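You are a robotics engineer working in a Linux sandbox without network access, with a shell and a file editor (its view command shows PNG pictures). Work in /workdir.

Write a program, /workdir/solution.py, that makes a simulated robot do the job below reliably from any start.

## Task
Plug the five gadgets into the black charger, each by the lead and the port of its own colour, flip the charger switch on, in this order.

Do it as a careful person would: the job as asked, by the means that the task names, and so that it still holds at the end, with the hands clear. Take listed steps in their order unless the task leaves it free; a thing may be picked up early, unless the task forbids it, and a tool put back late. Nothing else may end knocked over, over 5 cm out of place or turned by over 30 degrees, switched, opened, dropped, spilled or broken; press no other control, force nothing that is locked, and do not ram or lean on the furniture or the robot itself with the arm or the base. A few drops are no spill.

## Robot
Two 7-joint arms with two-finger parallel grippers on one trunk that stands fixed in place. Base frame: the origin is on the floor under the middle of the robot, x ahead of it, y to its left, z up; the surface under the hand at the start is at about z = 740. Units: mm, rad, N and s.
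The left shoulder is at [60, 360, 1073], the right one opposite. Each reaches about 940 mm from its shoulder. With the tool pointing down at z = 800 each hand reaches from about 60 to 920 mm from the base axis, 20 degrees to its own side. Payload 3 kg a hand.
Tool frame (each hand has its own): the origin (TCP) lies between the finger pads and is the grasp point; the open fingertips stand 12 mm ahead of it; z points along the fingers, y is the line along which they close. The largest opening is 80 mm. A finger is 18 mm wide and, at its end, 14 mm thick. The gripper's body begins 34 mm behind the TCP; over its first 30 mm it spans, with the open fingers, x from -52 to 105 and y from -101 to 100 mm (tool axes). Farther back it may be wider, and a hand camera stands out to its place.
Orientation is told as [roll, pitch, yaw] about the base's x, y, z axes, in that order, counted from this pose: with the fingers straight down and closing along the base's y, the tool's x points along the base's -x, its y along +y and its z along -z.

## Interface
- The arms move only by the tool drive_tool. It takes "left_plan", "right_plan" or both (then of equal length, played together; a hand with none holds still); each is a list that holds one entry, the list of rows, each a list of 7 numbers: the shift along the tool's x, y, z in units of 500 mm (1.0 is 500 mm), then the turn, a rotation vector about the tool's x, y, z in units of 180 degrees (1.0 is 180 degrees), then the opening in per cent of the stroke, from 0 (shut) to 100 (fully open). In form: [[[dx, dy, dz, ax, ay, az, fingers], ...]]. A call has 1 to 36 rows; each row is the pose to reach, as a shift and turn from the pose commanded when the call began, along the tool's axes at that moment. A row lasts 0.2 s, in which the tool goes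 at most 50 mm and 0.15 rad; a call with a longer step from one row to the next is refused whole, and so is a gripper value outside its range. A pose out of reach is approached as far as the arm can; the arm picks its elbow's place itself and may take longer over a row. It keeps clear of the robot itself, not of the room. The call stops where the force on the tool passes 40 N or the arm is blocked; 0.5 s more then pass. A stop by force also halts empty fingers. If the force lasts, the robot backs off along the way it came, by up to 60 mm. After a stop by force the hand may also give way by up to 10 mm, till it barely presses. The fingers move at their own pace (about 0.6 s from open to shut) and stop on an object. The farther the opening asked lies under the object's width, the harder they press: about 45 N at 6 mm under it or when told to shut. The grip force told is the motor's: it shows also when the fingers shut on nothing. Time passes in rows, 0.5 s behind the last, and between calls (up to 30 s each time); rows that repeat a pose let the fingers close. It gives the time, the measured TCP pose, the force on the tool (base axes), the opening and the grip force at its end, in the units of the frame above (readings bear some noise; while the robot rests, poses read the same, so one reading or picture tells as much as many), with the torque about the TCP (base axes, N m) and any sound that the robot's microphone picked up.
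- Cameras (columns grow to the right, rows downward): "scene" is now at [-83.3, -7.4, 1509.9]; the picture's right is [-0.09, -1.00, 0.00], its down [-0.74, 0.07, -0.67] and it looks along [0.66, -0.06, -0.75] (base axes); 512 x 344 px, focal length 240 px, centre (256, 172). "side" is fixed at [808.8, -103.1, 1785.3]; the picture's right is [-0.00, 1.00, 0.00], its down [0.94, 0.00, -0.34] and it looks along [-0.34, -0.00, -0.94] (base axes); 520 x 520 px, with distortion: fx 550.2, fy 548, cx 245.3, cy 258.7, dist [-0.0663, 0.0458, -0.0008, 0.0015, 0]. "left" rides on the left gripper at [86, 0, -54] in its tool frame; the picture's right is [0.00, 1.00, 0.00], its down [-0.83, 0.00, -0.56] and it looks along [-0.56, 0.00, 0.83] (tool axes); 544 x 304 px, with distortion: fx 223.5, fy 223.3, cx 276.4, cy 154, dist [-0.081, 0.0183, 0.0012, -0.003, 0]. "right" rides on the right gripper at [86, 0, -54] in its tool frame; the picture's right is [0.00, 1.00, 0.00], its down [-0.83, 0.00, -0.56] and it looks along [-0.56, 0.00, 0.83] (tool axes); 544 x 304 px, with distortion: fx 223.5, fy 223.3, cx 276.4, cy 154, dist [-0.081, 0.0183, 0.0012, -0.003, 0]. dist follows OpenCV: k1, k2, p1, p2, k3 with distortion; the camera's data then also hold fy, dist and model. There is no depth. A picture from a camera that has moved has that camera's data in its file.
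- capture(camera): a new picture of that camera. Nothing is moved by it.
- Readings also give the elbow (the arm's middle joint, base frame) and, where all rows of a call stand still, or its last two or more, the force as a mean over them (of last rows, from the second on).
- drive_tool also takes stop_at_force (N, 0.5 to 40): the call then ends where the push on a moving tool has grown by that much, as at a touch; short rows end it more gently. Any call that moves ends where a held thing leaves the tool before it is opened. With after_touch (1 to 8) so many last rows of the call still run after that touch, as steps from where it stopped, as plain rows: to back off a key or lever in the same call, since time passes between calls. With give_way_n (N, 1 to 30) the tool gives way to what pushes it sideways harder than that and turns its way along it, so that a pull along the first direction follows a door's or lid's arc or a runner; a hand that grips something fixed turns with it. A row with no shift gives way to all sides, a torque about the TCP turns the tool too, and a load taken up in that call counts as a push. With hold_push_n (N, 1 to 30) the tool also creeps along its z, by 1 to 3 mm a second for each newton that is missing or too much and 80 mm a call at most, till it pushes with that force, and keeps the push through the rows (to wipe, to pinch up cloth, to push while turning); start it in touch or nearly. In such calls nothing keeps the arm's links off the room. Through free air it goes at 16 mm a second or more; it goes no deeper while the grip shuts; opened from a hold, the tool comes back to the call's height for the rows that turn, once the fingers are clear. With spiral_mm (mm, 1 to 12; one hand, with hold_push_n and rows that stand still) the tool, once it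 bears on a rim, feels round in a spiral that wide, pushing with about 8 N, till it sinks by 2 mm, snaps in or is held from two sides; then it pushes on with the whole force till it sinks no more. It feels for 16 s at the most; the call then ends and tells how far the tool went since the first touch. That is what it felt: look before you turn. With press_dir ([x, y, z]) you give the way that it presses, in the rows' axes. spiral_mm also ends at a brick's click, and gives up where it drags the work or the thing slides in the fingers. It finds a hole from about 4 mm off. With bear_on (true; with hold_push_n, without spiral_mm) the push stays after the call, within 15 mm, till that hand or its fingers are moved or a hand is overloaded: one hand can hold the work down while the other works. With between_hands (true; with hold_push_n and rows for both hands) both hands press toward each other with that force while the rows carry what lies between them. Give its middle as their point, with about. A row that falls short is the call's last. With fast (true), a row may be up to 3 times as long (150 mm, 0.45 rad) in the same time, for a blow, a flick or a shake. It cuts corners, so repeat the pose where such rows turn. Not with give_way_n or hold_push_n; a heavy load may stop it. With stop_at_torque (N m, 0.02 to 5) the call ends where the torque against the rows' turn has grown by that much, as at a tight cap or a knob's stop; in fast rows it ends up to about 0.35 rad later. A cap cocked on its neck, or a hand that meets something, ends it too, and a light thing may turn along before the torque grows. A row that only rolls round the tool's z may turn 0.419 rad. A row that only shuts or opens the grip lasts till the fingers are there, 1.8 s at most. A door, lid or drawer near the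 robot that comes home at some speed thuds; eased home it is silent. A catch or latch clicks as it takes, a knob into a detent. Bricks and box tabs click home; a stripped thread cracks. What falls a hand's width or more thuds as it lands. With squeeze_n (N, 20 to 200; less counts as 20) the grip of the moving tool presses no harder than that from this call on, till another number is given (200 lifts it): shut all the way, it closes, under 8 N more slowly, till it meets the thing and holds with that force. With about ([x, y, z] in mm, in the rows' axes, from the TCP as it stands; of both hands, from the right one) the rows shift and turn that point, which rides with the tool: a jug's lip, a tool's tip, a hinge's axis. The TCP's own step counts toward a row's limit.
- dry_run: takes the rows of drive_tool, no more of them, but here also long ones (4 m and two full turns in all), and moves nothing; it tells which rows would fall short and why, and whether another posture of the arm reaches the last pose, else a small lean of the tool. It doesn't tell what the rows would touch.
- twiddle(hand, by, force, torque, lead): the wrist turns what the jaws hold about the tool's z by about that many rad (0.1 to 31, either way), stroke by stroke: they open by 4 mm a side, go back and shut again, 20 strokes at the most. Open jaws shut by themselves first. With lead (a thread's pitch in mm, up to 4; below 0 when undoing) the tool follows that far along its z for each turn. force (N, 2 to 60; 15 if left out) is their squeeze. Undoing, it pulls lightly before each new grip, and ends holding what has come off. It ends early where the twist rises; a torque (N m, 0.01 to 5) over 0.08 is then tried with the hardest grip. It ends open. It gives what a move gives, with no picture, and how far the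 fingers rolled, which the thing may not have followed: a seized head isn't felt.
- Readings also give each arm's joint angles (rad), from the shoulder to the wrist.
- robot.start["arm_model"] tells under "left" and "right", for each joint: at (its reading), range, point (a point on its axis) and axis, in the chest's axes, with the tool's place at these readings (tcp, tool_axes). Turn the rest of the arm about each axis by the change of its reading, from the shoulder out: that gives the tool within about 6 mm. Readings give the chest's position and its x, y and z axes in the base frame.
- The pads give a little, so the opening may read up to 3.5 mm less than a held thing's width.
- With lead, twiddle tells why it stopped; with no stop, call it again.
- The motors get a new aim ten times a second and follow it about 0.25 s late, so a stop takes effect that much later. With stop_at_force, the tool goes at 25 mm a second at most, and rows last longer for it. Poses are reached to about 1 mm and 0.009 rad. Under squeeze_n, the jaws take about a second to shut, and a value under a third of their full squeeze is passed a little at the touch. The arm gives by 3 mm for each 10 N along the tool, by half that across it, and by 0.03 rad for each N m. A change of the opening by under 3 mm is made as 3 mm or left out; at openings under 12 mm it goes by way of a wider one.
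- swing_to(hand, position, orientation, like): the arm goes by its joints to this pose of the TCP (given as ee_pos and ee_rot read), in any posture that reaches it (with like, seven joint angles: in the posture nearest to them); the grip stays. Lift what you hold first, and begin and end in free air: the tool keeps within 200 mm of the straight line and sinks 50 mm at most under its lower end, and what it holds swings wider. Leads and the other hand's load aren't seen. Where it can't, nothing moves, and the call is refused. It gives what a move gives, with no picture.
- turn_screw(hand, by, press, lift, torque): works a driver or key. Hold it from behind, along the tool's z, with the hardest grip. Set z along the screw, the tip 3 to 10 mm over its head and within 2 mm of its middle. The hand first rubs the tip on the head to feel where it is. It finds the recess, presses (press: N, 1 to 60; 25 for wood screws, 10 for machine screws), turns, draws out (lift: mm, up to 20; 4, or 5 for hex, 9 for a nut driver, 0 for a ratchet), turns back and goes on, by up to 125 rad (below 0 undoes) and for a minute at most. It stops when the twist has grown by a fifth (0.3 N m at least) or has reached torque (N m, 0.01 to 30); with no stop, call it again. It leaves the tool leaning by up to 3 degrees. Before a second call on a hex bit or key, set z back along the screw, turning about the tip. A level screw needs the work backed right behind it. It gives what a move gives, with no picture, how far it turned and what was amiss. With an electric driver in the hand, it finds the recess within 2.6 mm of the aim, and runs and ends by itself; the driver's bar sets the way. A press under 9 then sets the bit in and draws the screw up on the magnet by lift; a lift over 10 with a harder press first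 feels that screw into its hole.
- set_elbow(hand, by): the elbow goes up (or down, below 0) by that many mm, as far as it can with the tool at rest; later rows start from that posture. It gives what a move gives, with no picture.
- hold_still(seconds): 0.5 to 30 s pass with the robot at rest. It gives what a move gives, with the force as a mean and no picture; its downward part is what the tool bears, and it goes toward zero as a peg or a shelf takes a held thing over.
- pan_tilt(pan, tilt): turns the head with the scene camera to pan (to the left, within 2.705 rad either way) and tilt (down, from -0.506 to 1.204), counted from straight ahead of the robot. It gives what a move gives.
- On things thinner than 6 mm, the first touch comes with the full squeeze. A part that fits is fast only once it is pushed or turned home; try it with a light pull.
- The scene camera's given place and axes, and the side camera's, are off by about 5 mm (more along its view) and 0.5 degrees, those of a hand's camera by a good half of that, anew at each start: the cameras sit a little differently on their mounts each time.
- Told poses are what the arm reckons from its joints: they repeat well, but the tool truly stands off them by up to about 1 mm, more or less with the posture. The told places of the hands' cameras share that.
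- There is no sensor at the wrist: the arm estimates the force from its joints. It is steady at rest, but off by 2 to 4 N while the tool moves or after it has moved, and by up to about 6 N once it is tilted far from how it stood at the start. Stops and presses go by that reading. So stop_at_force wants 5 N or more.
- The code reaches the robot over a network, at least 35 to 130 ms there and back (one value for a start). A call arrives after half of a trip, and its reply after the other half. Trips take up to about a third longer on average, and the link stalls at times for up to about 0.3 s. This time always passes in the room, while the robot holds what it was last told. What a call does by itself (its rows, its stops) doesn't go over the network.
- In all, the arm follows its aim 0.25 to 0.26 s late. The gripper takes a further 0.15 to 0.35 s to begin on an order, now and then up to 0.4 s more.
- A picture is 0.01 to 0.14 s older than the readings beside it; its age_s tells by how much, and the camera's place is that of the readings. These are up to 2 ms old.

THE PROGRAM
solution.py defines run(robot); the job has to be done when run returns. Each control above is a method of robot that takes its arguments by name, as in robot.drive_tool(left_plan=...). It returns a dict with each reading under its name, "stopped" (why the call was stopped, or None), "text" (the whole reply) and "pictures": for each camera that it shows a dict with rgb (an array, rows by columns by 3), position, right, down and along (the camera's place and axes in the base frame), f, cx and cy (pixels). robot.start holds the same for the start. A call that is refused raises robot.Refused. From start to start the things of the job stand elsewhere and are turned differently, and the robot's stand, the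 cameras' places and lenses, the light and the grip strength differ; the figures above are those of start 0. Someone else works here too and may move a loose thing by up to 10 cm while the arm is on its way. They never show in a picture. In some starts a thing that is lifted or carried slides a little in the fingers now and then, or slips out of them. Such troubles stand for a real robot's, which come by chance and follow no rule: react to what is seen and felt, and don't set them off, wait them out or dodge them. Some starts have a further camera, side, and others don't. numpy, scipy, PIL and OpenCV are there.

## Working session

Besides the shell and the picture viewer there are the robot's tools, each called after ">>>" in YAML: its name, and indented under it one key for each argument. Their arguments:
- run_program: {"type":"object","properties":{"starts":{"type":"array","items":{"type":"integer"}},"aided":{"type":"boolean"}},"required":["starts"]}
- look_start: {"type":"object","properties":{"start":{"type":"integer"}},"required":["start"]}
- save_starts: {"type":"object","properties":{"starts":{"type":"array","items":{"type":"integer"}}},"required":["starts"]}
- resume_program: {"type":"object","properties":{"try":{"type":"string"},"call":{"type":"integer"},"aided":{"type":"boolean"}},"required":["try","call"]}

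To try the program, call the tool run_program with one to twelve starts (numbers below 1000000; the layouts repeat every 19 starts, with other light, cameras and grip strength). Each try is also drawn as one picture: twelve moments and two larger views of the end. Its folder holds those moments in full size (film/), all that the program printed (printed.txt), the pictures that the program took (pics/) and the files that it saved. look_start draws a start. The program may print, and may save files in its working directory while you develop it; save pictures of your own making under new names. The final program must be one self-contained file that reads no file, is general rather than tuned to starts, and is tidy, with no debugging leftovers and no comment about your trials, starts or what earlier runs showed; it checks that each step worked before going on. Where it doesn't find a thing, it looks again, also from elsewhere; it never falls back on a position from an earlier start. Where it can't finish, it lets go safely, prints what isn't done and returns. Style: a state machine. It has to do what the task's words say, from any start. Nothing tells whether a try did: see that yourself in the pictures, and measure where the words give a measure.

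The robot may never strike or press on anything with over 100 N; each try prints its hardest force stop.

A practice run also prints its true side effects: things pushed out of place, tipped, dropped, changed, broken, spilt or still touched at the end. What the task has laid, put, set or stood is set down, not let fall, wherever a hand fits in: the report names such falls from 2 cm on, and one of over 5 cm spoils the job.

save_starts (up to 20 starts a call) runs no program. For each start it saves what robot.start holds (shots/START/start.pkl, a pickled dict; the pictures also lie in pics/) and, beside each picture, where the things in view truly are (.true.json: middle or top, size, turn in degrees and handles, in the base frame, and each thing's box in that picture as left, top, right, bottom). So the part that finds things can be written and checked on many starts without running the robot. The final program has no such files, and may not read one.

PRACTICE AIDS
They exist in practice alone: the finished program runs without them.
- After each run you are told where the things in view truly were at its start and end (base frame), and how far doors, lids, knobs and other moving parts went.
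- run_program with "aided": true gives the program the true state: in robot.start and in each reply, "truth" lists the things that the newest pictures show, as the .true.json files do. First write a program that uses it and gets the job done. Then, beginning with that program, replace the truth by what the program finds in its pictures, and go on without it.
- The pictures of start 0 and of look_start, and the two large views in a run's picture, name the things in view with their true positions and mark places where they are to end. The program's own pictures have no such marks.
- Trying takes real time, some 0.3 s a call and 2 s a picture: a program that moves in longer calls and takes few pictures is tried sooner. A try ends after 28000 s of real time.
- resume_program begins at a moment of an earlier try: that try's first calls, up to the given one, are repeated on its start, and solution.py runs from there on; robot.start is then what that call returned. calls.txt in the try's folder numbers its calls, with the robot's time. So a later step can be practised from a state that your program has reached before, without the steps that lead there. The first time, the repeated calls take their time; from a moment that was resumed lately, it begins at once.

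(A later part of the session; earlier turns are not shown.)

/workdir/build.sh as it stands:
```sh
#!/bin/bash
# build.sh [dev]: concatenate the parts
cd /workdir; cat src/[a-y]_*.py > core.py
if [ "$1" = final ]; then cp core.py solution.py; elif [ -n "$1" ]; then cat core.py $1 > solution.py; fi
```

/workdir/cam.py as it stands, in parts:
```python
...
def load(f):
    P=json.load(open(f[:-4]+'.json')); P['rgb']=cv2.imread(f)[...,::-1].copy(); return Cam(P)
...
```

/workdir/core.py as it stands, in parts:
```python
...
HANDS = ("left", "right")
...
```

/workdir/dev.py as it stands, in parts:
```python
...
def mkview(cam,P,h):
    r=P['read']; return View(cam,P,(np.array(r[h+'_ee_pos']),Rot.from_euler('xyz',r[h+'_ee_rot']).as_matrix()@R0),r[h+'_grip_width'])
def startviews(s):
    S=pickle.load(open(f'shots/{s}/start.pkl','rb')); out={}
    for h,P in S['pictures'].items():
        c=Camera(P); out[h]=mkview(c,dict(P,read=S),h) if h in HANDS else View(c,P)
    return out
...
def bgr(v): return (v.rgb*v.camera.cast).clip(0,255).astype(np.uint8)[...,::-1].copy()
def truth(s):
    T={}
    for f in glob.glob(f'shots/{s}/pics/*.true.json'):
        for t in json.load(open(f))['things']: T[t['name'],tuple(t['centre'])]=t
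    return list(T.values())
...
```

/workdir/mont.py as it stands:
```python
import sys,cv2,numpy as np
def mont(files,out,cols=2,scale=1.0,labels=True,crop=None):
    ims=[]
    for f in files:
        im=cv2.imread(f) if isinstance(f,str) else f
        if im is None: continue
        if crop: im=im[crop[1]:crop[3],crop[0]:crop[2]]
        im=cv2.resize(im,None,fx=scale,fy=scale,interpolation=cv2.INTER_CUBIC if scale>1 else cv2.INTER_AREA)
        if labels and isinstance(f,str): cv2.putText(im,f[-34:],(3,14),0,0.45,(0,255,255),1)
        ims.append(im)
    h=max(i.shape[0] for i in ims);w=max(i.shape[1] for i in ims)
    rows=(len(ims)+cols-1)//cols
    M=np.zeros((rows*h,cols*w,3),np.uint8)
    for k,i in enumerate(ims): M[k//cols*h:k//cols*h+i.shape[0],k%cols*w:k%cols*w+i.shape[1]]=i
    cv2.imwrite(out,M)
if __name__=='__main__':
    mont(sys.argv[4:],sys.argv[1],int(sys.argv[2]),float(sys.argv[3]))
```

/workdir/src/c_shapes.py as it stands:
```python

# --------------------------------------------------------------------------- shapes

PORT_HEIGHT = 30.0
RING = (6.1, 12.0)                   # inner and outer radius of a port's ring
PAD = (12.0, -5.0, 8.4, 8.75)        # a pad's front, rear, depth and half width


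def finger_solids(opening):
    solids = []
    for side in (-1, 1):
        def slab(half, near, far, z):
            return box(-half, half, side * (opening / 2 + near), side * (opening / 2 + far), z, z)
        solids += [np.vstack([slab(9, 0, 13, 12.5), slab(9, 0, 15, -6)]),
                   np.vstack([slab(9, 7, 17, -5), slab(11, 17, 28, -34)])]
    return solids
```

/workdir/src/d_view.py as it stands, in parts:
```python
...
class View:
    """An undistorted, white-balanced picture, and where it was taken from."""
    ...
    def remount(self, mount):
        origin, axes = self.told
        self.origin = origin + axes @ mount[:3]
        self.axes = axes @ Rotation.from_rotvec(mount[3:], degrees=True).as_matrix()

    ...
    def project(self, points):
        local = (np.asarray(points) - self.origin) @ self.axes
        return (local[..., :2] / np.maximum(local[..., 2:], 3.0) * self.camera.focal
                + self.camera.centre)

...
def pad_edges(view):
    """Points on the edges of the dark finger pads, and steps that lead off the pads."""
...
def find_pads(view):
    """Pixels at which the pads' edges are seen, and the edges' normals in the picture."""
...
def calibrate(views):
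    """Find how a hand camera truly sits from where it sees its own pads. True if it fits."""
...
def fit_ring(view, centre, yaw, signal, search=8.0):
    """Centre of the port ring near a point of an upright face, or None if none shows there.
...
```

```bash
cd /workdir && cat src/d_view.py && cat dev.py && cat t1.py && cat lib0.py && cat solution.py && nproc && free -g
```

```text
# --------------------------------------------------------------------------- pictures

# Hue window and the saturations at which a pixel counts as none and as all of the colour.
PAINT = {
    "red": (-9, 8, 0.20, 0.55),
    "pink": (-62, -8, 0.09, 0.32),
    "yellow": (39, 85, 0.22, 0.60),
    "green": (98, 168, 0.14, 0.42),
    "blue": (208, 233, 0.33, 0.55),
    "orange": (17, 30, 0.50, 0.68),
    "wood": (23, 38, 0.20, 0.34),
}


class Camera:
    """Lens, colour cast and mounting error of one camera."""
    MARGIN = np.array([24, 12])

    def __init__(self, picture):
        lens = np.array([[picture["f"], 0, picture["cx"]],
                         [0, picture.get("fy", picture["f"]), picture["cy"]], [0, 0, 1]], float)
        ideal = lens.copy()
        ideal[:2, 2] += self.MARGIN
        size = np.array(picture["rgb"].shape[1::-1])
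        self.focal, self.centre = np.diag(ideal)[:2], ideal[:2, 2]
        self.maps = cv2.initUndistortRectifyMap(
            lens, np.array(picture.get("dist", np.zeros(5)), float), None, ideal,
            tuple(map(int, size + 2 * self.MARGIN)), cv2.CV_32FC1)
        self.inside = np.all([(m > 1) & (m < n - 2) for m, n in zip(self.maps, size)], axis=0)
        self.mount = np.zeros(6)
        pixels = picture["rgb"].reshape(-1, 3).astype(np.float32)
        top = pixels.max(axis=1)
        grey = pixels[(pixels.min(axis=1) > 0.7 * top) & (top > 60) & (top < 245)]
        self.cast = (np.median(grey / grey.mean(axis=1, keepdims=True), axis=0)
                     if len(grey) > 500 else np.ones(3, np.float32))


class View:
    """An undistorted, white-balanced picture, and where it was taken from."""

    def __init__(self, camera, picture, tool=None, opening=None):
        self.camera, self.tool, self.opening = camera, tool, opening
        self.rgb = cv2.remap(picture["rgb"].astype(np.float32), *camera.maps,
                             cv2.INTER_CUBIC).clip(0, 255) / camera.cast
        axes = np.column_stack([picture["right"], picture["down"], picture["along"]])
        self.told = np.array(picture["position"], float), Rotation.from_matrix(axes).as_matrix()
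        self.remount(camera.mount)

    def remount(self, mount):
        origin, axes = self.told
        self.origin = origin + axes @ mount[:3]
        self.axes = axes @ Rotation.from_rotvec(mount[3:], degrees=True).as_matrix()

    def from_tool(self, points):
        return np.asarray(points, float) @ self.tool[1].T + self.tool[0]

    def depth(self, points):
        return (np.asarray(points) - self.origin) @ self.axes[:, 2]

    def project(self, points):
        local = (np.asarray(points) - self.origin) @ self.axes
        return (local[..., :2] / np.maximum(local[..., 2:], 3.0) * self.camera.focal
                + self.camera.centre)

    def hit(self, pixels, point, normal=UP):
        """Where the rays through the pixels meet a plane."""
        flat = (np.asarray(pixels, float) - self.camera.centre) / self.camera.focal
        rays = flat @ self.axes[:, :2].T + self.axes[:, 2]
        return self.origin + rays * (((point - self.origin) @ normal) / (rays @ normal))[..., None]

    def sample(self, image, points):
        """Values of a map of this view at points in space; zero outside the picture."""
        points = np.asarray(points)
        pixels = self.project(points).astype(np.float32)
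        pixels[self.depth(points) < 5] = -9
        values = cv2.remap(image.astype(np.float32, copy=False),
                           pixels.reshape(-1, pixels.shape[-2], 2), None, cv2.INTER_LINEAR)
        return values.reshape(points.shape[:-1] + image.shape[2:])

    def outline(self, corners):
        return cv2.convexHull(self.project(corners).astype(np.float32))[:, 0]

    def cover(self, solids, grow=0):
        """Mask of the pixels that convex solids cover."""
        mask = np.zeros(self.rgb.shape[:2], np.uint8)
        for corners in solids:
            if self.depth(corners).max() > 5:
                cv2.fillConvexPoly(mask, self.outline(corners).clip(-9e3, 9e3).round()
                                   .astype(np.int32), 1)
        return cv2.dilate(mask, np.ones((2 * grow + 1,) * 2, np.uint8)) > 0

    @cached_property
    def clear(self):
        """Mask of the pixels that show the room rather than the hand's own fingers."""
        if self.tool is None:
            return self.camera.inside
        fingers = [self.from_tool(corners) for corners in finger_solids(self.opening)]
        return self.camera.inside & ~self.cover(fingers, grow=1)

    @cached_property
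    def paint(self):
        """For each colour, how much of each pixel it fills."""
        hue, saturation, value = cv2.split(
            cv2.cvtColor(cv2.GaussianBlur(self.rgb, (0, 0), 0.6), cv2.COLOR_RGB2HSV))
        hue = (hue + 90) % 360 - 90
        lit = ramp(value, 18, 32)
        return {name: (ramp(hue, low - 2, low + 2) * ramp(hue, high + 2, high - 2)
                       * ramp(saturation, none, full) * lit).astype(np.float32)
                for name, (low, high, none, full) in PAINT.items()}

    def foreign(self, colour):
        """Mask of the pixels on or next to a lead or gadget of another colour."""
        others = np.max([self.paint[c] for c in COLOURS if c != colour], axis=0)
        solid = cv2.morphologyEx((others > 0.6).astype(np.uint8), cv2.MORPH_OPEN, np.ones((2, 2)))
        return (cv2.dilate(solid, np.ones((3, 3))) > 0) & (self.paint[colour] < 0.7)


def strongest_rise(profiles, steps):
    """Place and steepness of the strongest rise in each row of profiles."""
    slope = np.gradient(cv2.GaussianBlur(profiles, (9, 1), 1.2), axis=1)
    rows, peak = np.arange(len(slope)), slope[:, 1:-1].argmax(axis=1) + 1
    before, top, after = (slope[rows, peak + k] for k in (-1, 0, 1))
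    shift = np.clip(0.5 * (after - before) / np.maximum(2 * top - before - after, 1e-6), -1, 1)
    return steps[peak] + shift * (steps[1] - steps[0]), top


def pad_edges(view):
    """Points on the edges of the dark finger pads, and steps that lead off the pads."""
    half, (front, rear, depth, wide) = view.opening / 2, PAD
    points, outward = [], []
    for side, share in itertools.product((-1, 1), np.linspace(0.25, 0.8, 6)):
        y = side * (half + share * depth)
        points += [(wide, y, front), (-wide, y, rear),
                   (wide, side * (half + depth), rear + share * (front - rear))]
        outward += [(0.5, 0, 0.85), (-0.5, 0, -0.85), (0, side, 0)]
    return view.from_tool(points), np.array(outward) @ view.tool[1].T


def find_pads(view):
    """Pixels at which the pads' edges are seen, and the edges' normals in the picture."""
    points, outward = pad_edges(view)
    grey = np.sqrt(view.rgb.mean(axis=2))
    across = np.tile(np.array([[0, 1, 0], [0, 1, 0], [0, 0, 1]]), (len(points) // 3, 1))
    pixels = view.project(points)
    along = view.project(points + across @ view.tool[1].T) - pixels
    normals = along[:, ::-1] * [1, -1] / np.linalg.norm(along, axis=1, keepdims=True)
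    normals *= np.sign(np.sum(normals * (view.project(points + outward) - pixels), axis=1))[:, None]

    def profiles(centres, steps):
        at = (centres[:, None] + normals[:, None] * steps[:, None]).astype(np.float32)
        return cv2.remap(grey, at, None, cv2.INTER_LINEAR)

    shifts = np.array(list(itertools.product(range(-22, 23), repeat=2)))
    contrast = [np.diff(profiles(pixels + shift, np.array([-2.0, 2.0]))).clip(-3, 3).sum()
                for shift in shifts]
    pixels = pixels + shifts[np.argmax(contrast)]
    steps = np.arange(-6, 6.1, 0.5)
    offset, steepness = strongest_rise(profiles(pixels, steps), steps)
    return pixels + normals * offset[:, None], normals, steepness > 0.15


def calibrate(views):
    """Find how a hand camera truly sits from where it sees its own pads. True if it fits."""
    found = [(view, pad_edges(view)[0], *find_pads(view)) for view in views]

    def misfit(guess):
        errors = []
        for view, points, pixels, normals, good in found:
            view.remount(guess[:6])
            errors.append((np.sum((pixels - view.project(points)) * normals, axis=1)
                           - guess[6])[good])
        return np.concatenate(errors)

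    spread = np.array([3, 3, 3, 0.06, 0.06, 0.15, 1.0])
    fit = least_squares(lambda guess: np.r_[misfit(guess), 0.5 * guess / spread], np.zeros(7),
                        loss="soft_l1", f_scale=0.5)
    good = np.mean(np.abs(misfit(fit.x)) < 1.0) > 0.7
    if good:
        views[0].camera.mount = fit.x[:6]
    for view in views:
        view.remount(view.camera.mount)
    return good


def fit_ring(view, centre, yaw, signal, search=8.0):
    """Centre of the port ring near a point of an upright face, or None if none shows there.

    The signal is a map of the view in which the ring is brighter than the face.
    """
    normal, side = heading(yaw), heading(yaw + 90)
    sight = centre - view.origin
    if sight @ normal < 0.3 * np.linalg.norm(sight) or view.depth(centre) < 20:
        return None
    inner, outer = RING
    reach = np.arange(-search - 16, search + 16.1, 0.5)
    plane = centre + reach[None, :, None] * side + reach[:, None, None] * UP
    radius = np.hypot(*np.meshgrid(*[np.arange(-16, 16.1, 0.5)] * 2))
    pattern = ramp(radius, inner - 1, inner + 1) * ramp(radius, outer + 1, outer - 1)
    match = cv2.matchTemplate(view.sample(signal, plane), pattern.astype(np.float32),
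                              cv2.TM_CCOEFF_NORMED)
    _, likeness, _, (column, row) = cv2.minMaxLoc(match)
    if likeness < 0.45:
        return None
    centre = plane[row + 32, column + 32]
    angles = np.linspace(0, 2 * np.pi, 40, endpoint=False)
    spokes = np.column_stack([np.cos(angles), np.sin(angles)])
    steps = np.arange(-2.5, 2.6, 0.25)
    for _ in range(2):
        rows, offsets, strengths = [], [], []
        for edge, sense in ((inner, 1), (outer, -1)):
            line = centre + (spokes @ [side, UP])[:, None] * (edge + steps)[:, None]
            offset, strength = strongest_rise(sense * view.sample(signal, line), steps)
            rows.append(np.column_stack([spokes, np.tile([sense > 0, sense < 0], (40, 1))]))
            offsets.append(offset)
            strengths.append(strength / max(np.percentile(strength, 70), 1e-6)
                             * (view.sample(view.clear, line).min(axis=1) > 0.5))
        rows, offsets = np.vstack(rows), np.concatenate(offsets)
        strong = np.concatenate(strengths) > 0.4
        weight = strong * 1.0
        for _ in range(5):
            shift = np.linalg.lstsq(rows * weight[:, None], offsets * weight, rcond=None)[0]
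            error = rows @ shift - offsets
            weight = strong / np.hypot(1, error / 0.3) ** 2
        centre = centre + shift[:2] @ [side, UP]
    on_circle = np.mean(strong & (np.abs(error) < 0.7))
    return centre if on_circle > 0.5 and abs(shift[3]) < 1.5 else None

import pickle,glob,numpy as np,cv2,json
from scipy.spatial.transform import Rotation as Rot
import core; from core import *
from mont import mont
R0=np.diag([-1.,1,-1])
def mkview(cam,P,h):
    r=P['read']; return View(cam,P,(np.array(r[h+'_ee_pos']),Rot.from_euler('xyz',r[h+'_ee_rot']).as_matrix()@R0),r[h+'_grip_width'])
def startviews(s):
    S=pickle.load(open(f'shots/{s}/start.pkl','rb')); out={}
    for h,P in S['pictures'].items():
        c=Camera(P); out[h]=mkview(c,dict(P,read=S),h) if h in HANDS else View(c,P)
    return out
def survey(s):
    sv=startviews(s); V={}
    for h,ks in(('left',range(1,9)),('right',range(9,17))):
        V[h]=[mkview(sv[h].camera,pickle.load(open(f'runs/008_start{s}/{k}.pkl','rb')),h) for k in ks]+[sv[h]]
    return V
def bgr(v): return (v.rgb*v.camera.cast).clip(0,255).astype(np.uint8)[...,::-1].copy()
def truth(s):
    T={}
    for f in glob.glob(f'shots/{s}/pics/*.true.json'):
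        for t in json.load(open(f))['things']: T[t['name'],tuple(t['centre'])]=t
    return list(T.values())
np.set_printoptions(precision=2,suppress=True,linewidth=170)
from dev import *
import time
data=[]
for s in (3,7,28,31):
    V=survey(s); sw=[t for t in truth(s) if 'switch' in t['name']][0]['centre']
    for h in HANDS:
        t=time.time(); ok=calibrate(V[h][:3]); m=V[h][0].camera.mount
        for v in V[h]: v.remount(m)
        obs=[]
        for k,c in enumerate(('green','red','blue','yellow','pink')):
            X=np.array([sw[0]-42,sw[1]+70+(k-2)*37,770.])
            for v in V[h]:
                r=fit_ring(v,X,0,v.rgb.max(2))
                if r is not None: obs.append((v,k,v.project(r),r-X))
        E=np.array([o[3] for o in obs])
        print(s,h,ok,m,len(obs),'ring mean',E.mean(0),'sd',E.std(0),[round(float(np.mean([o[3][1] for o in obs if o[1]==k] or [0])),1) for k in range(5)],round(time.time()-t,2))
        F=[]
        for v in V[h][:3]:
            v.remount(np.zeros(6)); F.append((v,*find_pads(v)))
        data.append((F,obs,sw))
# joint adjustment
def res(x,show=False):
    front,rear,depth,wide,u,vv,z,sp=x[:8]; core.PAD=(front,rear,depth,wide); out=[[(wide-8.75)*20]]
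    for i,(F,obs,sw) in enumerate(data):
        m=x[8+7*i:15+7*i]; out.append(m/np.array([3,3,3,.3,.3,.3,1])*.5); a=[];b=[]
        for v,px,n,g in F:
            v.remount(m[:6]); a.append((np.sum((px-v.project(pad_edges(v)[0]))*n,1)-m[6])[g])
        for v,k,px,_ in obs:
            v.remount(m[:6]); b.append(v.project(np.array([sw[0]-u,sw[1]+vv+(k-2)*sp,z]))-px)
        out+=a+b
        if show: print(m,np.std(np.concatenate(a)).round(2),np.std(b).round(2))
    return np.concatenate(out)
x=least_squares(res,np.r_[12,-5,8.4,8.75,42,70,770,37,np.zeros(56)],loss='soft_l1',f_scale=.5).x
res(x,True); print(x[:8])
import numpy as np, pickle, time
from scipy.spatial.transform import Rotation as Rot
R0=np.diag([-1.,1,-1])
def rpy(r,p,y): return Rot.from_euler('xyz',[r,p,y]).as_matrix()@R0
def pose(yaw=0,tilt=0):
    return Rot.from_euler('z',yaw,degrees=True).as_matrix()@Rot.from_euler('y',tilt,degrees=True).as_matrix()@R0
class B:
    verbose=True
    def __init__(s,robot):
        s.r=robot; s.last=robot.start; s.n=0
        s.cmd={h:s.meas(h) for h in('left','right')}
        s.g={h:s.last[h+'_grip_width']/.8 for h in('left','right')}
    def meas(s,h): return np.array(s.last[h+'_ee_pos'],float),rpy(*s.last[h+'_ee_rot'])
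    def rows(s,h,p,R,g,step=40,astep=0.13,hold=0):
        p0,Ra=s.cmd[h]
        d=Ra.T@(np.array(p,float)-p0); w=Rot.from_matrix(Ra.T@R).as_rotvec()
        n=int(max(1,np.ceil(np.linalg.norm(d)/step),np.ceil(np.linalg.norm(w)/astep)))
        return [list(d*min(k,n)/n/500)+list(w*min(k,n)/n/np.pi)+[g] for k in range(1,n+1+hold)]
    def go(s,h,p=None,R=None,g=None,step=40,hold=0,**kw):
        p=s.cmd[h][0] if p is None else np.array(p,float); R=s.cmd[h][1] if R is None else R
        g=min(100,max(0,s.g[h] if g is None else g)); s.g[h]=g
        while True:
            rows=s.rows(h,p,R,g,step,hold=hold); part=rows[:36]
            t=time.time()
            s.last=s.r.drive_tool(**{h+'_plan':[[[float(x) for x in r] for r in part]]},**kw)
            p0,Ra=s.cmd[h]; e=np.array(part[-1])
            s.cmd[h]=(p0+Ra@e[:3]*500,Ra@Rot.from_rotvec(e[3:6]*np.pi).as_matrix())
            m=s.meas(h)
            if s.verbose: print(f"t={s.last['t']:.1f} {h} n={len(part)} at {m[0]} err {np.round(m[0]-s.cmd[h][0],1)} aerr {np.round(Rot.from_matrix(m[1]@s.cmd[h][1].T).as_rotvec(),3)} F {s.last[h+'_contact_force']} M {s.last[h+'_moment']} w {s.last[h+'_grip_width']} gf {s.last[h+'_grasp_force']} stop {s.last['stopped']} pics {list(s.last.get('pictures',{}))} wall {time.time()-t:.1f}")
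            if s.last['stopped'] or np.linalg.norm(m[0]-s.cmd[h][0])>8: s.cmd[h]=m; return s.last
            if len(rows)<=36: return s.last
    def cap(s,c,name=None):
        t=time.time()
        r=s.r.capture(camera=c); P=r['pictures'][c]; s.n+=1
        P=dict(P); P['read']={k:v for k,v in r.items() if k not in('pictures',)}
        pickle.dump(P,open(f'{name or s.n}.pkl','wb'))
        return P
import numpy as np, pickle, time
from scipy.spatial.transform import Rotation as Rot
R0=np.diag([-1.,1,-1])
def rpy(r,p,y): return Rot.from_euler('xyz',[r,p,y]).as_matrix()@R0
def pose(yaw=0,tilt=0):
    return Rot.from_euler('z',yaw,degrees=True).as_matrix()@Rot.from_euler('y',tilt,degrees=True).as_matrix()@R0
class B:
    verbose=True
    def __init__(s,robot):
        s.r=robot; s.last=robot.start; s.n=0
        s.cmd={h:s.meas(h) for h in('left','right')}
        s.g={h:s.last[h+'_grip_width']/.8 for h in('left','right')}
    def meas(s,h): return np.array(s.last[h+'_ee_pos'],float),rpy(*s.last[h+'_ee_rot'])
    def rows(s,h,p,R,g,step=40,astep=0.13,hold=0):
        p0,Ra=s.cmd[h]
        d=Ra.T@(np.array(p,float)-p0); w=Rot.from_matrix(Ra.T@R).as_rotvec()
        n=int(max(1,np.ceil(np.linalg.norm(d)/step),np.ceil(np.linalg.norm(w)/astep)))
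        return [list(d*min(k,n)/n/500)+list(w*min(k,n)/n/np.pi)+[g] for k in range(1,n+1+hold)]
    def go(s,h,p=None,R=None,g=None,step=40,hold=0,**kw):
        p=s.cmd[h][0] if p is None else np.array(p,float); R=s.cmd[h][1] if R is None else R
        g=min(100,max(0,s.g[h] if g is None else g)); s.g[h]=g
        while True:
            rows=s.rows(h,p,R,g,step,hold=hold); part=rows[:36]
            t=time.time()
            s.last=s.r.drive_tool(**{h+'_plan':[[[float(x) for x in r] for r in part]]},**kw)
            p0,Ra=s.cmd[h]; e=np.array(part[-1])
            s.cmd[h]=(p0+Ra@e[:3]*500,Ra@Rot.from_rotvec(e[3:6]*np.pi).as_matrix())
            m=s.meas(h)
            if s.verbose: print(f"t={s.last['t']:.1f} {h} n={len(part)} at {m[0]} err {np.round(m[0]-s.cmd[h][0],1)} aerr {np.round(Rot.from_matrix(m[1]@s.cmd[h][1].T).as_rotvec(),3)} F {s.last[h+'_contact_force']} M {s.last[h+'_moment']} w {s.last[h+'_grip_width']} gf {s.last[h+'_grasp_force']} stop {s.last['stopped']} pics {list(s.last.get('pictures',{}))} wall {time.time()-t:.1f}")
            if s.last['stopped'] or np.linalg.norm(m[0]-s.cmd[h][0])>8: s.cmd[h]=m; return s.last
            if len(rows)<=36: return s.last
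    def cap(s,c,name=None):
        t=time.time()
        r=s.r.capture(camera=c); P=r['pictures'][c]; s.n+=1
        P=dict(P); P['read']={k:v for k,v in r.items() if k not in('pictures',)}
        pickle.dump(P,open(f'{name or s.n}.pkl','wb'))
        return P
def run(robot):
    b=B(robot); b.verbose=False
    for h,s in(('left',1),('right',-1)): b.go(h,[420,s*380,1050],pose(0,0))
    for h,s in(('left',1),('right',-1)):
        for g in (25,60,100):
            b.go(h,[480,s*250,1020],pose(0,35),g=g,hold=4); b.cap(h)
        for p,R in (([520,s*330,1000],pose(0,5)),([700,s*250,1020],pose(0,15)),([560,s*40,1000],pose(0,0)),([560,s*200,1000],pose(-s*45,-10)),([540,s*40,1000],pose(s*40,-25))):
            b.go(h,p,R); b.cap(h)
        b.go(h,[420,s*380,1050],pose(0,0))
2
               total        used        free      shared  buff/cache   available
Mem:               3           0           3           0           0           3
Swap:              0           0           0
```

View /workdir/start0/pics/000_side.png

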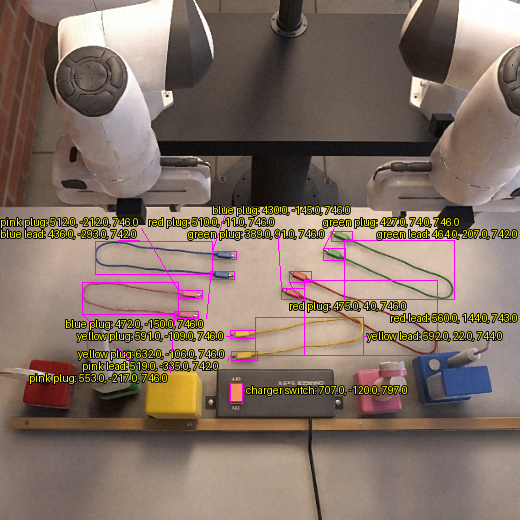

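```bash
cd /workdir && python3 - <<'E'
from dev import *
S=pickle.load(open('shots/3/start.pkl','rb'))
print(S.keys()); print({k:(v if k!='rgb' else v.shape) for k,v in S['pictures']['left'].items()})
print(S['arm_model'])
P=pickle.load(open('runs/008_start3/1.pkl','rb')); print(P['read'], P.keys())
for t in truth(3): print(t)
E
ls shots/3/pics; cat mont.py
```

```text
dict_keys(['stopped', 'text', 't', 'left_ee_pos', 'left_ee_rot', 'left_contact_force', 'left_moment', 'left_grip_width', 'left_grasp_force', 'left_joint angles', 'left_elbow', 'right_ee_pos', 'right_ee_rot', 'right_contact_force', 'right_moment', 'right_grip_width', 'right_grasp_force', 'right_joint angles', 'right_elbow', 'chest position', 'chest axes', 'head pan, tilt', 'pictures', 'arm_model'])
{'position': array([ 503.7,  273.7, 1198.7]), 'right': array([-0.,  1., -0.]), 'down': array([0.83, 0.  , 0.56]), 'along': array([ 0.56,  0.  , -0.83]), 'f': 223.5, 'cx': 276.4, 'cy': 154.0, 'fy': 223.3, 'dist': array([-0.08,  0.02,  0.  , -0.  ,  0.  ]), 'model': 'radial', 'age_s': 0.021, 'rgb': (304, 544, 3)}
{'left': {'at': [0.0761, -0.07435, 0.08395, 1.96437, 0.00681, 1.25088, 0.15725], 'range': [[-2.86234, 2.86234], [-1.72788, 1.72788], [-2.86234, 2.86234], [0.10472, 3.03687], [-2.86234, 2.86234], [-0.57596, 3.12414], [-3.64774, 2.07694]], 'point': [[60.0, 360.0, 0.0], [60.0, 360.0, 0.0], [36.6, 361.8, 315.1], [117.8, 348.7, 321.2], [503.4, 286.8, 279.0], [503.4, 286.8, 279.0], [590.3, 272.9, 172.0]], 'axis': [[0.0, 0.0, -1.0], [0.0761, 0.9971, 0.0], [0.0741, -0.0057, -0.9972], [0.1592, 0.9872, 0.0062], [-0.9376, 0.1492, 0.314], [0.1571, 0.9876, -0.0002], [-0.0004, 0.0003, 1.0]], 'slides': [False, False, False, False, False, False, False], 'tcp': [590.3, 272.9, 72.0], 'tool_axes': [[-1.0, 0.0006, -0.0004],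 [0.0006, 1.0, -0.0003], [0.0004, -0.0003, -1.0]]}, 'right': {'at': [0.16441, 0.01815, 0.07906, 2.04762, -0.00175, 1.0753, 0.24417], 'range': [[-2.86234, 2.86234], [-1.72788, 1.72788], [-2.86234, 2.86234], [0.10472, 3.03687], [-2.86234, 2.86234], [-0.57596, 3.12414], [-3.64774, 2.07694]], 'point': [[60.0, -360.0, 0.0], [60.0, -360.0, 0.0], [65.7, -359.1, 315.9], [145.7, -339.2, 314.4], [511.7, -248.1, 204.7], [511.7, -248.1, 204.7], [597.1, -226.8, 97.7]], 'axis': [[0.0, 0.0, 1.0], [-0.1637, 0.9865, 0.0], [0.018, 0.003, 0.9998], [-0.2411, 0.9705, 0.0014], [0.8539, 0.2128, -0.475], [-0.2419, 0.9703, -0.0001], [0.0006, 0.0, -1.0]], 'slides': [False, False, False, False, False, False, False], 'tcp': [597.2, -226.8, -2.3], 'tool_axes': [[-1.0, -0.0001, -0.0006], [-0.0001, 1.0, 0.0], [0.0006, 0.0, -1.0]]}}
{'stopped': None, 'text': 'taken', 'taken': ''} dict_keys(['position', 'right', 'down', 'along', 'f', 'cx', 'cy', 'fy', 'dist', 'model', 'age_s', 'rgb', 'read'])
{'name': 'green lead', 'centre': [420.0, 155.0, 742.0], 'corners': [[379.0, 45.0, 746.0], [420.0, 38.0, 746.0], [449.0, 252.0, 742.0], [421.0, 257.0, 742.0]], 'top_z': 746.0}
{'name': 'green plug', 'centre': [375.0, 24.0, 746.0], 'size': [12.0, 12.0, 48.0], 'yaw': -100.0, 'tilt': 90, 'foot_top_z': [740.0, 752.0]}
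{'name': 'green plug', 'centre': [417.0, 17.0, 746.0], 'size': [12.0, 12.0, 48.0], 'yaw': -127.0, 'tilt': 90, 'foot_top_z': [740.0, 752.0]}
{'name': 'red lead', 'centre': [512.0, 284.0, 742.0], 'corners': [[456.0, 154.0, 746.0], [496.0, 143.0, 746.0], [561.0, 398.0, 742.0], [528.0, 405.0, 742.0]], 'top_z': 746.0, 'box': [201, -9, 352, 45]}
{'name': 'red plug', 'centre': [450.0, 133.0, 746.0], 'size': [12.0, 12.0, 48.0], 'yaw': -150.0, 'tilt': 90, 'foot_top_z': [740.0, 752.0]}
{'name': 'red plug', 'centre': [491.0, 122.0, 746.0], 'size': [12.0, 12.0, 48.0], 'yaw': -91.0, 'tilt': 90, 'foot_top_z': [740.0, 752.0], 'box': [175, -7, 204, 5]}
{'name': 'yellow lead', 'centre': [585.0, 206.0, 742.0], 'corners': [[557.0, 297.0, 742.0], [579.0, 98.0, 746.0], [621.0, 97.0, 746.0], [591.0, 298.0, 742.0]], 'top_z': 746.0, 'box': [186, 36, 295, 76]}
{'name': 'yellow plug', 'centre': [579.0, 76.0, 746.0], 'size': [12.0, 12.0, 48.0], 'yaw': -120.0, 'tilt': 90, 'foot_top_z': [740.0, 752.0], 'box': [162, 49, 188, 57]}
{'name': 'yellow plug', 'centre': [621.0, 75.0, 746.0], 'size': [12.0, 12.0, 48.0], 'yaw': 164.0, 'tilt': 90, 'foot_top_z': [740.0, 752.0], 'box': [167, 71, 190, 79]}
{'name': 'blue lead', 'centre': [405.0, -236.0, 742.0], 'corners': [[352.0, -329.0, 742.0], [386.0, -341.0, 742.0], [470.0, -127.0, 746.0], [430.0, -112.0, 746.0]], 'top_z': 746.0}
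{'name': 'blue plug', 'centre': [438.0, -91.0, 746.0], 'size': [12.0, 12.0, 48.0], 'yaw': 29.0, 'tilt': 90, 'foot_top_z': [740.0, 752.0]}
{'name': 'blue plug', 'centre': [477.0, -107.0, 746.0], 'size': [12.0, 12.0, 48.0], 'yaw': 55.0, 'tilt': 90, 'foot_top_z': [740.0, 752.0], 'box': [52, -4, 75, 3]}
{'name': 'pink lead', 'centre': [557.0, -171.0, 742.0], 'corners': [[524.0, -250.0, 742.0], [553.0, -254.0, 742.0], [598.0, -78.0, 746.0], [557.0, -69.0, 746.0]], 'top_z': 746.0, 'box': [-1, 21, 103, 70]}
{'name': 'pink plug', 'centre': [562.0, -48.0, 746.0], 'size': [12.0, 12.0, 48.0], 'yaw': 53.0, 'tilt': 90, 'foot_top_z': [740.0, 752.0], 'box': [96, 41, 123, 52]}
{'name': 'pink plug', 'centre': [603.0, -57.0, 746.0], 'size': [12.0, 12.0, 48.0], 'yaw': 47.0, 'tilt': 90, 'foot_top_z': [740.0, 752.0], 'box': [101, 63, 126, 73]}
{'name': 'charger switch', 'centre': [707.0, -70.0, 797.0], 'handles': [[716.0, -70.0, 801.0]], 'moves': 'turns', 'axis': [0.0, 1.0, 0.0], 'pivot': [707.0, -70.0, 794.0], 'now': -9.0, 'shut_open': [-9.0, 9.0], 'box': [104, 117, 120, 134]}
000_left.json
000_left.png
000_left.true.json
000_right.json
000_right.png
000_right.true.json
000_scene.json
000_scene.png
000_scene.true.json
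000_side.json
000_side.png
000_side.true.json
import sys,cv2,numpy as np
def mont(files,out,cols=2,scale=1.0,labels=True,crop=None):
    ims=[]
    for f in files:
        im=cv2.imread(f) if isinstance(f,str) else f
        if im is None: continue
        if crop: im=im[crop[1]:crop[3],crop[0]:crop[2]]
        im=cv2.resize(im,None,fx=scale,fy=scale,interpolation=cv2.INTER_CUBIC if scale>1 else cv2.INTER_AREA)
        if labels and isinstance(f,str): cv2.putText(im,f[-34:],(3,14),0,0.45,(0,255,255),1)
        ims.append(im)
    h=max(i.shape[0] for i in ims);w=max(i.shape[1] for i in ims)
    rows=(len(ims)+cols-1)//cols
    M=np.zeros((rows*h,cols*w,3),np.uint8)
    for k,i in enumerate(ims): M[k//cols*h:k//cols*h+i.shape[0],k%cols*w:k%cols*w+i.shape[1]]=i
    cv2.imwrite(out,M)
if __name__=='__main__':
    mont(sys.argv[4:],sys.argv[1],int(sys.argv[2]),float(sys.argv[3]))
```

```bash
cd /workdir && python3 - <<'E'
import re
s=open('dev.py').read()
s=s.replace('''def survey(s):
    sv=startviews(s); V={}
    for h,ks in(('left',range(1,9)),('right',range(9,17))):
        V[h]=[mkview(sv[h].camera,pickle.load(open(f'runs/008_start{s}/{k}.pkl','rb')),h) for k in ks]+[sv[h]]
    return V''','''def likeview(ref,P,opening):
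    v=View(ref.camera,P); o0,A0=ref.told; p0,Rt0=ref.tool; o,A=v.told
    R=A@A0.T@Rt0; v.tool=(o-R@Rt0.T@(o0-p0),R); v.opening=opening; return v
def survey(s):
    sv=startviews(s); V={}
    for h,ks in(('left',range(1,9)),('right',range(9,17))):
        V[h]=[likeview(sv[h],pickle.load(open(f'runs/008_start{s}/{k}.pkl','rb')),w) for k,w in zip(ks,[20,48]+[80]*6)]+[sv[h]]
    return V''')
open('dev.py','w').write(s)
E
./build.sh; python3 - <<'E'
from dev import *
np.set_printoptions(precision=5)
for s in (0,3,7,28,31):
    for h,v in startviews(s).items():
        if h in HANDS:
            p,R=v.tool; print(s,h,R.T@(v.told[0]-p),Rot.from_matrix(R.T@v.told[1]).as_euler('zyx',degrees=True))
S=pickle.load(open('shots/3/start.pkl','rb')); print({k:(v if k!='rgb' else v.shape) for k,v in S['pictures']['left'].items()})
E
python3 t1.py
```

```text
0 right [ 85.05466   0.3     -54.61497] [ 89.9434  -34.22409  -0.03922]
0 left [ 86.8   0.1 -53.9] [ 89.99448 -34.2049   -0.02726]
3 right [ 85.5  -0.4 -54.3] [ 89.84038 -34.24931  -0.10891]
3 left [ 86.5   0.7 -53.7] [ 89.90601 -34.24619  -0.03755]
7 right [ 84.8   0.1 -54.4] [ 89.91183 -34.06348  -0.06203]
7 left [ 87.3   0.4 -53.3] [ 89.91255 -34.1461   -0.08745]
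28 right [ 85.69783   1.1714  -54.6    ] [ 89.97846 -34.22078   0.03812]
28 left [ 86.9  -0.4 -53.5] [ 89.97619 -34.24943  -0.00645]
31 right [ 87.5   0.5 -54.8] [ 89.80919 -34.19213  -0.05009]
31 left [ 85.60143  -0.6288  -53.7    ] [ 89.93635 -34.21605  -0.02134]
{'position': array([ 503.7,  273.7, 1198.7]), 'right': array([-0.0013,  1.    , -0.0003]), 'down': array([0.8267, 0.0013, 0.5628]), 'along': array([ 0.5628,  0.0006, -0.8267]), 'f': 223.5, 'cx': 276.4, 'cy': 154.0, 'fy': 223.3, 'dist': array([-0.081 ,  0.0183,  0.0012, -0.003 ,  0.    ]), 'model': 'radial', 'age_s': 0.021, 'rgb': (304, 544, 3)}
3 left True [-1.15  5.57  8.34 -0.01  0.02  0.  ] 26 ring mean [ 0.    4.64 -0.82] sd [0.   3.16 4.26] [4.4, 3.9, 5.1, 4.4, 5.6] 0.57
3 right True [-0.75  1.32  4.18 -0.01 -0.01 -0.14] 27 ring mean [ 0.   -2.53 -1.31] sd [0.   1.79 2.69] [-3.9, -3.0, -2.5, -1.8, -1.4] 0.58
7 left True [-3.58 -1.79  0.98  0.   -0.26  0.02] 20 ring mean [ 0.   -8.17 -7.15] sd [0.   2.21 1.94] [-10.6, -9.6, -9.1, -7.7, -5.9] 0.54
7 right True [ 1.34 -0.85  4.9  -0.01  0.01  0.28] 24 ring mean [ 0.   -3.37 -1.8 ] sd [0.   1.72 0.78] [-4.2, -3.6, -3.4, -3.1, -2.6] 0.56
28 left True [ 3.84  2.98  5.27 -0.01  0.07  0.21] 19 ring mean [ 0.   -0.88 -3.54] sd [0.   2.26 1.27] [-3.6, -2.6, -0.6, -0.5, 0.5] 0.55
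28 right True [-0.83  1.87  3.99 -0.01  0.01  0.33] 24 ring mean [ 0.   -2.09 -3.08] sd [0.   1.85 0.95] [-3.3, -2.3, -2.1, -1.6, -1.2] 0.54
31 left True [ 0.66 -0.74  5.33 -0.01  0.01 -0.15] 31 ring mean [ 0.    0.68 -4.29] sd [0.   1.73 2.49] [-0.9, 0.0, 0.3, 1.4, 2.1] 0.59
31 right True [ 3.74 -0.19  1.63 -0.01  0.   -0.05] 26 ring mean [ 0.   -2.77 -6.64] sd [0.   2.05 4.21] [-4.2, -3.9, -2.1, -2.0, -0.2] 0.59
[-1.66  3.5   1.12  0.11 -0.11  0.03 -0.65] 0.23 0.46
[-0.75 -0.02 -0.8   0.07 -0.04 -0.16 -0.74] 0.21 0.19
[-5.52 -3.48 -1.63 -0.5   0.81 -0.32  2.1 ] 2.39 0.84
[ 0.86 -2.47 -0.   -0.02  0.28  0.18 -0.47] 0.53 0.2
[ 3.23  1.19  0.33 -0.16  0.44  0.06 -0.55] 0.58 0.27
[-1.18 -0.05 -0.89 -0.26  0.16  0.25 -0.38] 0.78 0.33
[ 0.95 -2.77  0.73 -0.28 -0.05 -0.1  -0.71] 0.24 0.23
[ 3.52 -2.74 -3.42 -0.46  0.17 -0.16  0.11] 0.63 0.26
[ 10.53  -4.93   9.44   8.75  42.66  69.65 767.36  38.04]
```

```bash
cd /workdir && cat > t2.py <<'E'
from dev import *
ims=[]
for s,h in ((7,'left'),(28,'right'),(3,'left')):
    V=survey(s)
    for v in V[h][:3]:
        px,n,g=find_pads(v); im=bgr(v); im=(255*(im/255.)**.6).astype(np.uint8)
        x0,x1,y0,y1=190,410,150,290; k=3
        im=cv2.resize(im[y0:y1,x0:x1],None,fx=k,fy=k,interpolation=cv2.INTER_CUBIC)
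        for p,gg in zip(px,g): cv2.circle(im,tuple(((p-[x0,y0]+.5)*k).astype(int)),1,(0,255,0) if gg else (0,0,255),-1)
        for p in v.project(pad_edges(v)[0]): cv2.circle(im,tuple(((p-[x0,y0]+.5)*k).astype(int)),1,(255,0,255),-1)
        ims.append(im)
mont(ims,'v/a.png',3,0.8)
E
python3 t2.py
```

```text
(no output)
```

View /workdir/v/a.png

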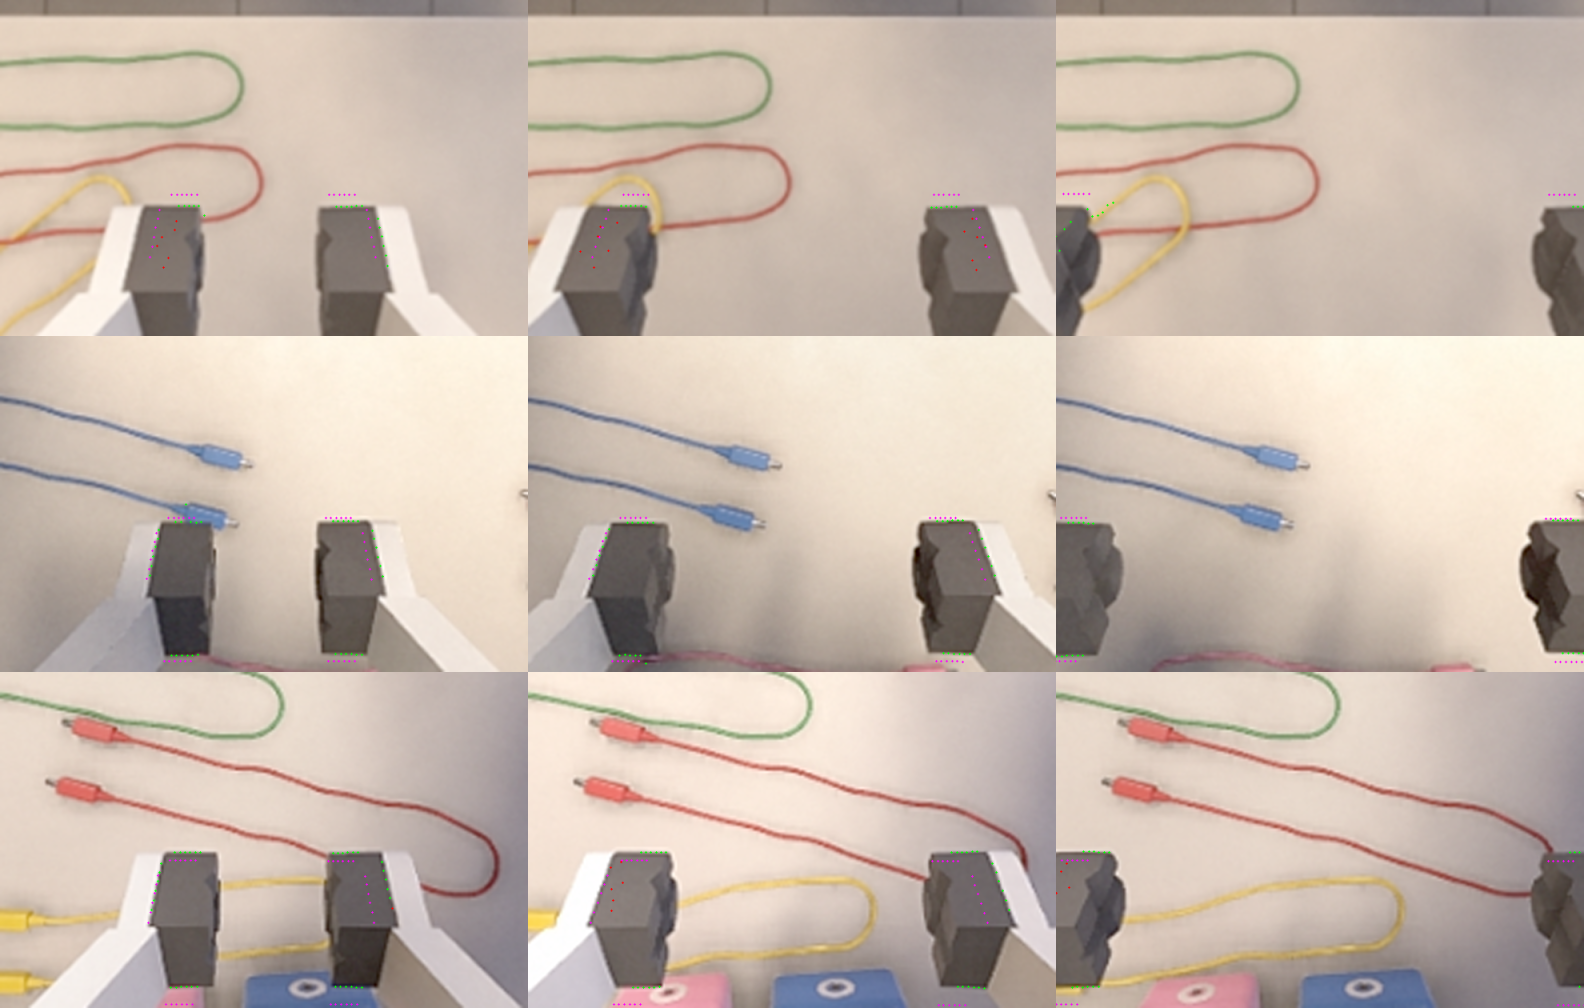

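```bash
cd /workdir && sed -i 's/^PAD = .*#/PAD = (11.0, -4.5, 10.0, 8.75)       #/' src/c_shapes.py && ./build.sh && cat > t3.py <<'E'
from dev import *
import time
from scipy.sparse import lil_matrix
data=[]
for s in (3,7,28,31):
    V=survey(s); sw=[t for t in truth(s) if 'switch' in t['name']][0]['centre']
    for h in HANDS:
        t=time.time(); ok=calibrate(V[h][:3]); m=V[h][0].camera.mount
        for v in V[h]: v.remount(m)
        obs=[]
        for k,c in enumerate(('green','red','blue','yellow','pink')):
            X=np.array([sw[0]-42,sw[1]+70+(k-2)*38,769.])
            for v in V[h]:
                r=fit_ring(v,X,0,v.rgb.max(2))
                if r is not None: obs.append((v,k,v.project(r),r-X))
        E=np.array([o[3] for o in obs])
        print(s,h,ok,m,len(obs),'ring mean',E.mean(0),'sd',E.std(0),[round(float(np.mean([o[3][1] for o in obs if o[1]==k] or [0])),1) for k in range(5)],round(time.time()-t,2))
        F=[]
        for v in V[h][:3]:
            v.remount(np.zeros(6)); F.append((v,*find_pads(v)))
        data.append((F,obs,sw))
for s in range(39):
    if s in (3,7,28,31): continue
    sv=startviews(s)
    for h in HANDS:
        v=sv[h]; f=find_pads(v)
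        if f[2].mean()>.85:
            ok=calibrate([v]); 
            e=np.sum((f[0]-v.project(pad_edges(v)[0]))*f[1],1)
            if np.mean(abs(e-np.median(e))<1)>.7: v.remount(np.zeros(6)); v.rgb=None; data.append(([(v,*f)],[],None))
print(len(data))
def parts(x,show=False):
    front,rear,depth,wide,u,vv,z,sp=x[:8]; core.PAD=(front,rear,depth,wide); out=[np.array([(wide-8.75)*20])]
    for i,(F,obs,sw) in enumerate(data):
        m=x[8+7*i:15+7*i]; a=[];b=[]
        for v,px,n,g in F:
            v.remount(m[:6]); a.append((np.sum((px-v.project(pad_edges(v)[0]))*n,1)-m[6])[g])
        for v,k,px,_ in obs:
            v.remount(m[:6]); b.append(v.project(np.array([sw[0]-u,sw[1]+vv+(k-2)*sp,z]))-px)
        out.append(np.concatenate([m/np.array([3,3,3,.3,.3,.3,.3])*.5]+a+b))
        if show and b: print(m,np.std(np.concatenate(a)).round(2),np.std(b).round(2))
    return out
x0=np.r_[11,-4.5,10,8.75,42,70,770,38,np.zeros(7*len(data))]
p=parts(x0); S=lil_matrix((sum(map(len,p)),len(x0))); S[:,:8]=1; r=1
for i,q in enumerate(p[1:]): S[r:r+len(q),8+7*i:15+7*i]=1; r+=len(q)
x=least_squares(lambda x:np.concatenate(parts(x)),x0,loss='soft_l1',f_scale=.5,jac_sparsity=S,x_scale='jac',max_nfev=40,tr_options=dict(atol=1e-10,btol=1e-10)).x
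parts(x,True); print(x[:8]); M=x[8:].reshape(-1,7); print(M.mean(0),M.std(0))
E
time python3 t3.py
```

```text
3 left True [-1.96  2.51  0.13  0.   -0.    0.04] 26 ring mean [ 0.   -1.21 -3.25] sd [0.   1.12 0.63] [-1.4, -1.8, -0.8, -1.1, -0.8] 0.55
3 right True [-0.81 -0.98 -1.85  0.01 -0.02 -0.17] 27 ring mean [ 0.    0.94 -2.94] sd [0.   0.98 0.56] [0.4, 0.5, 0.8, 1.3, 1.7] 0.56
7 left True [ 0.82  0.66  6.14  0.   -0.15 -0.03] 25 ring mean [ 0.   -0.77 -4.  ] sd [0.   1.04 0.49] [-1.2, -1.0, -0.7, -0.6, -0.4] 0.57
7 right True [ 1.35 -3.27 -1.05  0.01  0.03  0.28] 24 ring mean [ 0.   -1.47 -3.25] sd [0.   0.82 1.14] [-1.4, -1.9, -1.4, -1.4, -1.4] 0.6
28 left True [ 4.18  0.73 -0.58  0.01  0.07  0.25] 19 ring mean [ 0.   -5.68 -6.02] sd [0.   1.93 0.93] [-6.3, -6.3, -6.1, -5.7, -4.8] 0.57
28 right True [-0.86 -0.47 -2.24  0.01  0.01  0.32] 22 ring mean [ 0.   -0.51 -5.13] sd [0.   1.45 1.25] [-1.0, -0.7, -0.8, 0.1, -0.2] 0.57
31 left True [ 0.85 -3.09 -0.39  0.01  0.   -0.16] 31 ring mean [ 0.   -1.1  -6.17] sd [0.   1.66 0.96] [-1.6, -1.7, -1.3, -0.8, -0.4] 0.6
31 right True [ 3.69 -2.43 -3.47  0.01 -0.   -0.17] 27 ring mean [ 0.    2.93 -8.68] sd [0.   1.9  1.92] [1.7, 2.1, 3.0, 4.0, 4.4] 0.61
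52
[-1.99  3.87 -0.04  0.18  0.02  0.03  0.02] 0.24 0.27
[-0.7   0.39 -1.84  0.14 -0.08 -0.19 -0.13] 0.29 0.22
[ 0.86  1.7   5.82  0.02 -0.22 -0.04  0.09] 2.88 0.38
[ 0.77 -2.06 -0.97  0.04  0.29  0.17  0.14] 0.45 0.25
[ 3.13  1.62 -0.48 -0.12  0.55  0.08 -0.02] 0.39 0.29
[-1.22  0.31 -1.94 -0.2   0.17  0.23  0.21] 0.86 0.38
[ 0.84 -2.23 -0.14 -0.18  0.02 -0.13 -0.18] 0.23 0.28
[ 3.32 -2.23 -3.56 -0.42  0.21 -0.21  0.08] 1.15 0.32
[  9.48  -5.48   9.37   8.75  42.77  69.95 767.49  38.07]
[ 0.1  -0.12  0.04  0.    0.03 -0.07  0.04] [1.61 2.08 1.89 0.09 0.34 0.23 0.55]
real	0m19.229s
user	0m19.382s
sys	0m0.459s
```

```bash
cd /workdir && ls runs/003_start0 runs/003_start0/pics | head -70; python3 - <<'E'
import glob
from mont import mont
fs=sorted(glob.glob('runs/003_start0/pics/*.png'))
print(len(fs))
mont([f for f in fs if '000_' not in f][:12],'v/a.png',3,1.0)
E
```

```text
runs/003_start0:
1.pkl
10.pkl
11.pkl
12.pkl
13.pkl
14.pkl
15.pkl
16.pkl
17.pkl
18.pkl
19.pkl
2.pkl
3.pkl
4.pkl
5.pkl
6.pkl
7.pkl
8.pkl
9.pkl
calls.txt
film
film.png
pics
printed.txt
solution.py

runs/003_start0/pics:
000_left.json
000_left.png
000_right.json
000_right.png
000_scene.json
000_scene.png
000_side.json
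000_side.png
004_left.json
004_left.png
006_left.json
006_left.png
009_left.json
009_left.png
011_left.json
011_left.png
013_left.json
013_left.png
016_left.json
016_left.png
018_left.json
018_left.png
020_left.json
020_left.png
024_right.json
024_right.png
027_right.json
027_right.png
029_right.json
029_right.png
031_right.json
031_right.png
034_right.json
034_right.png
036_right.json
036_right.png
039_right.json
039_right.png
041_right.json
041_right.png
043_right.json
043_right.png
23
```

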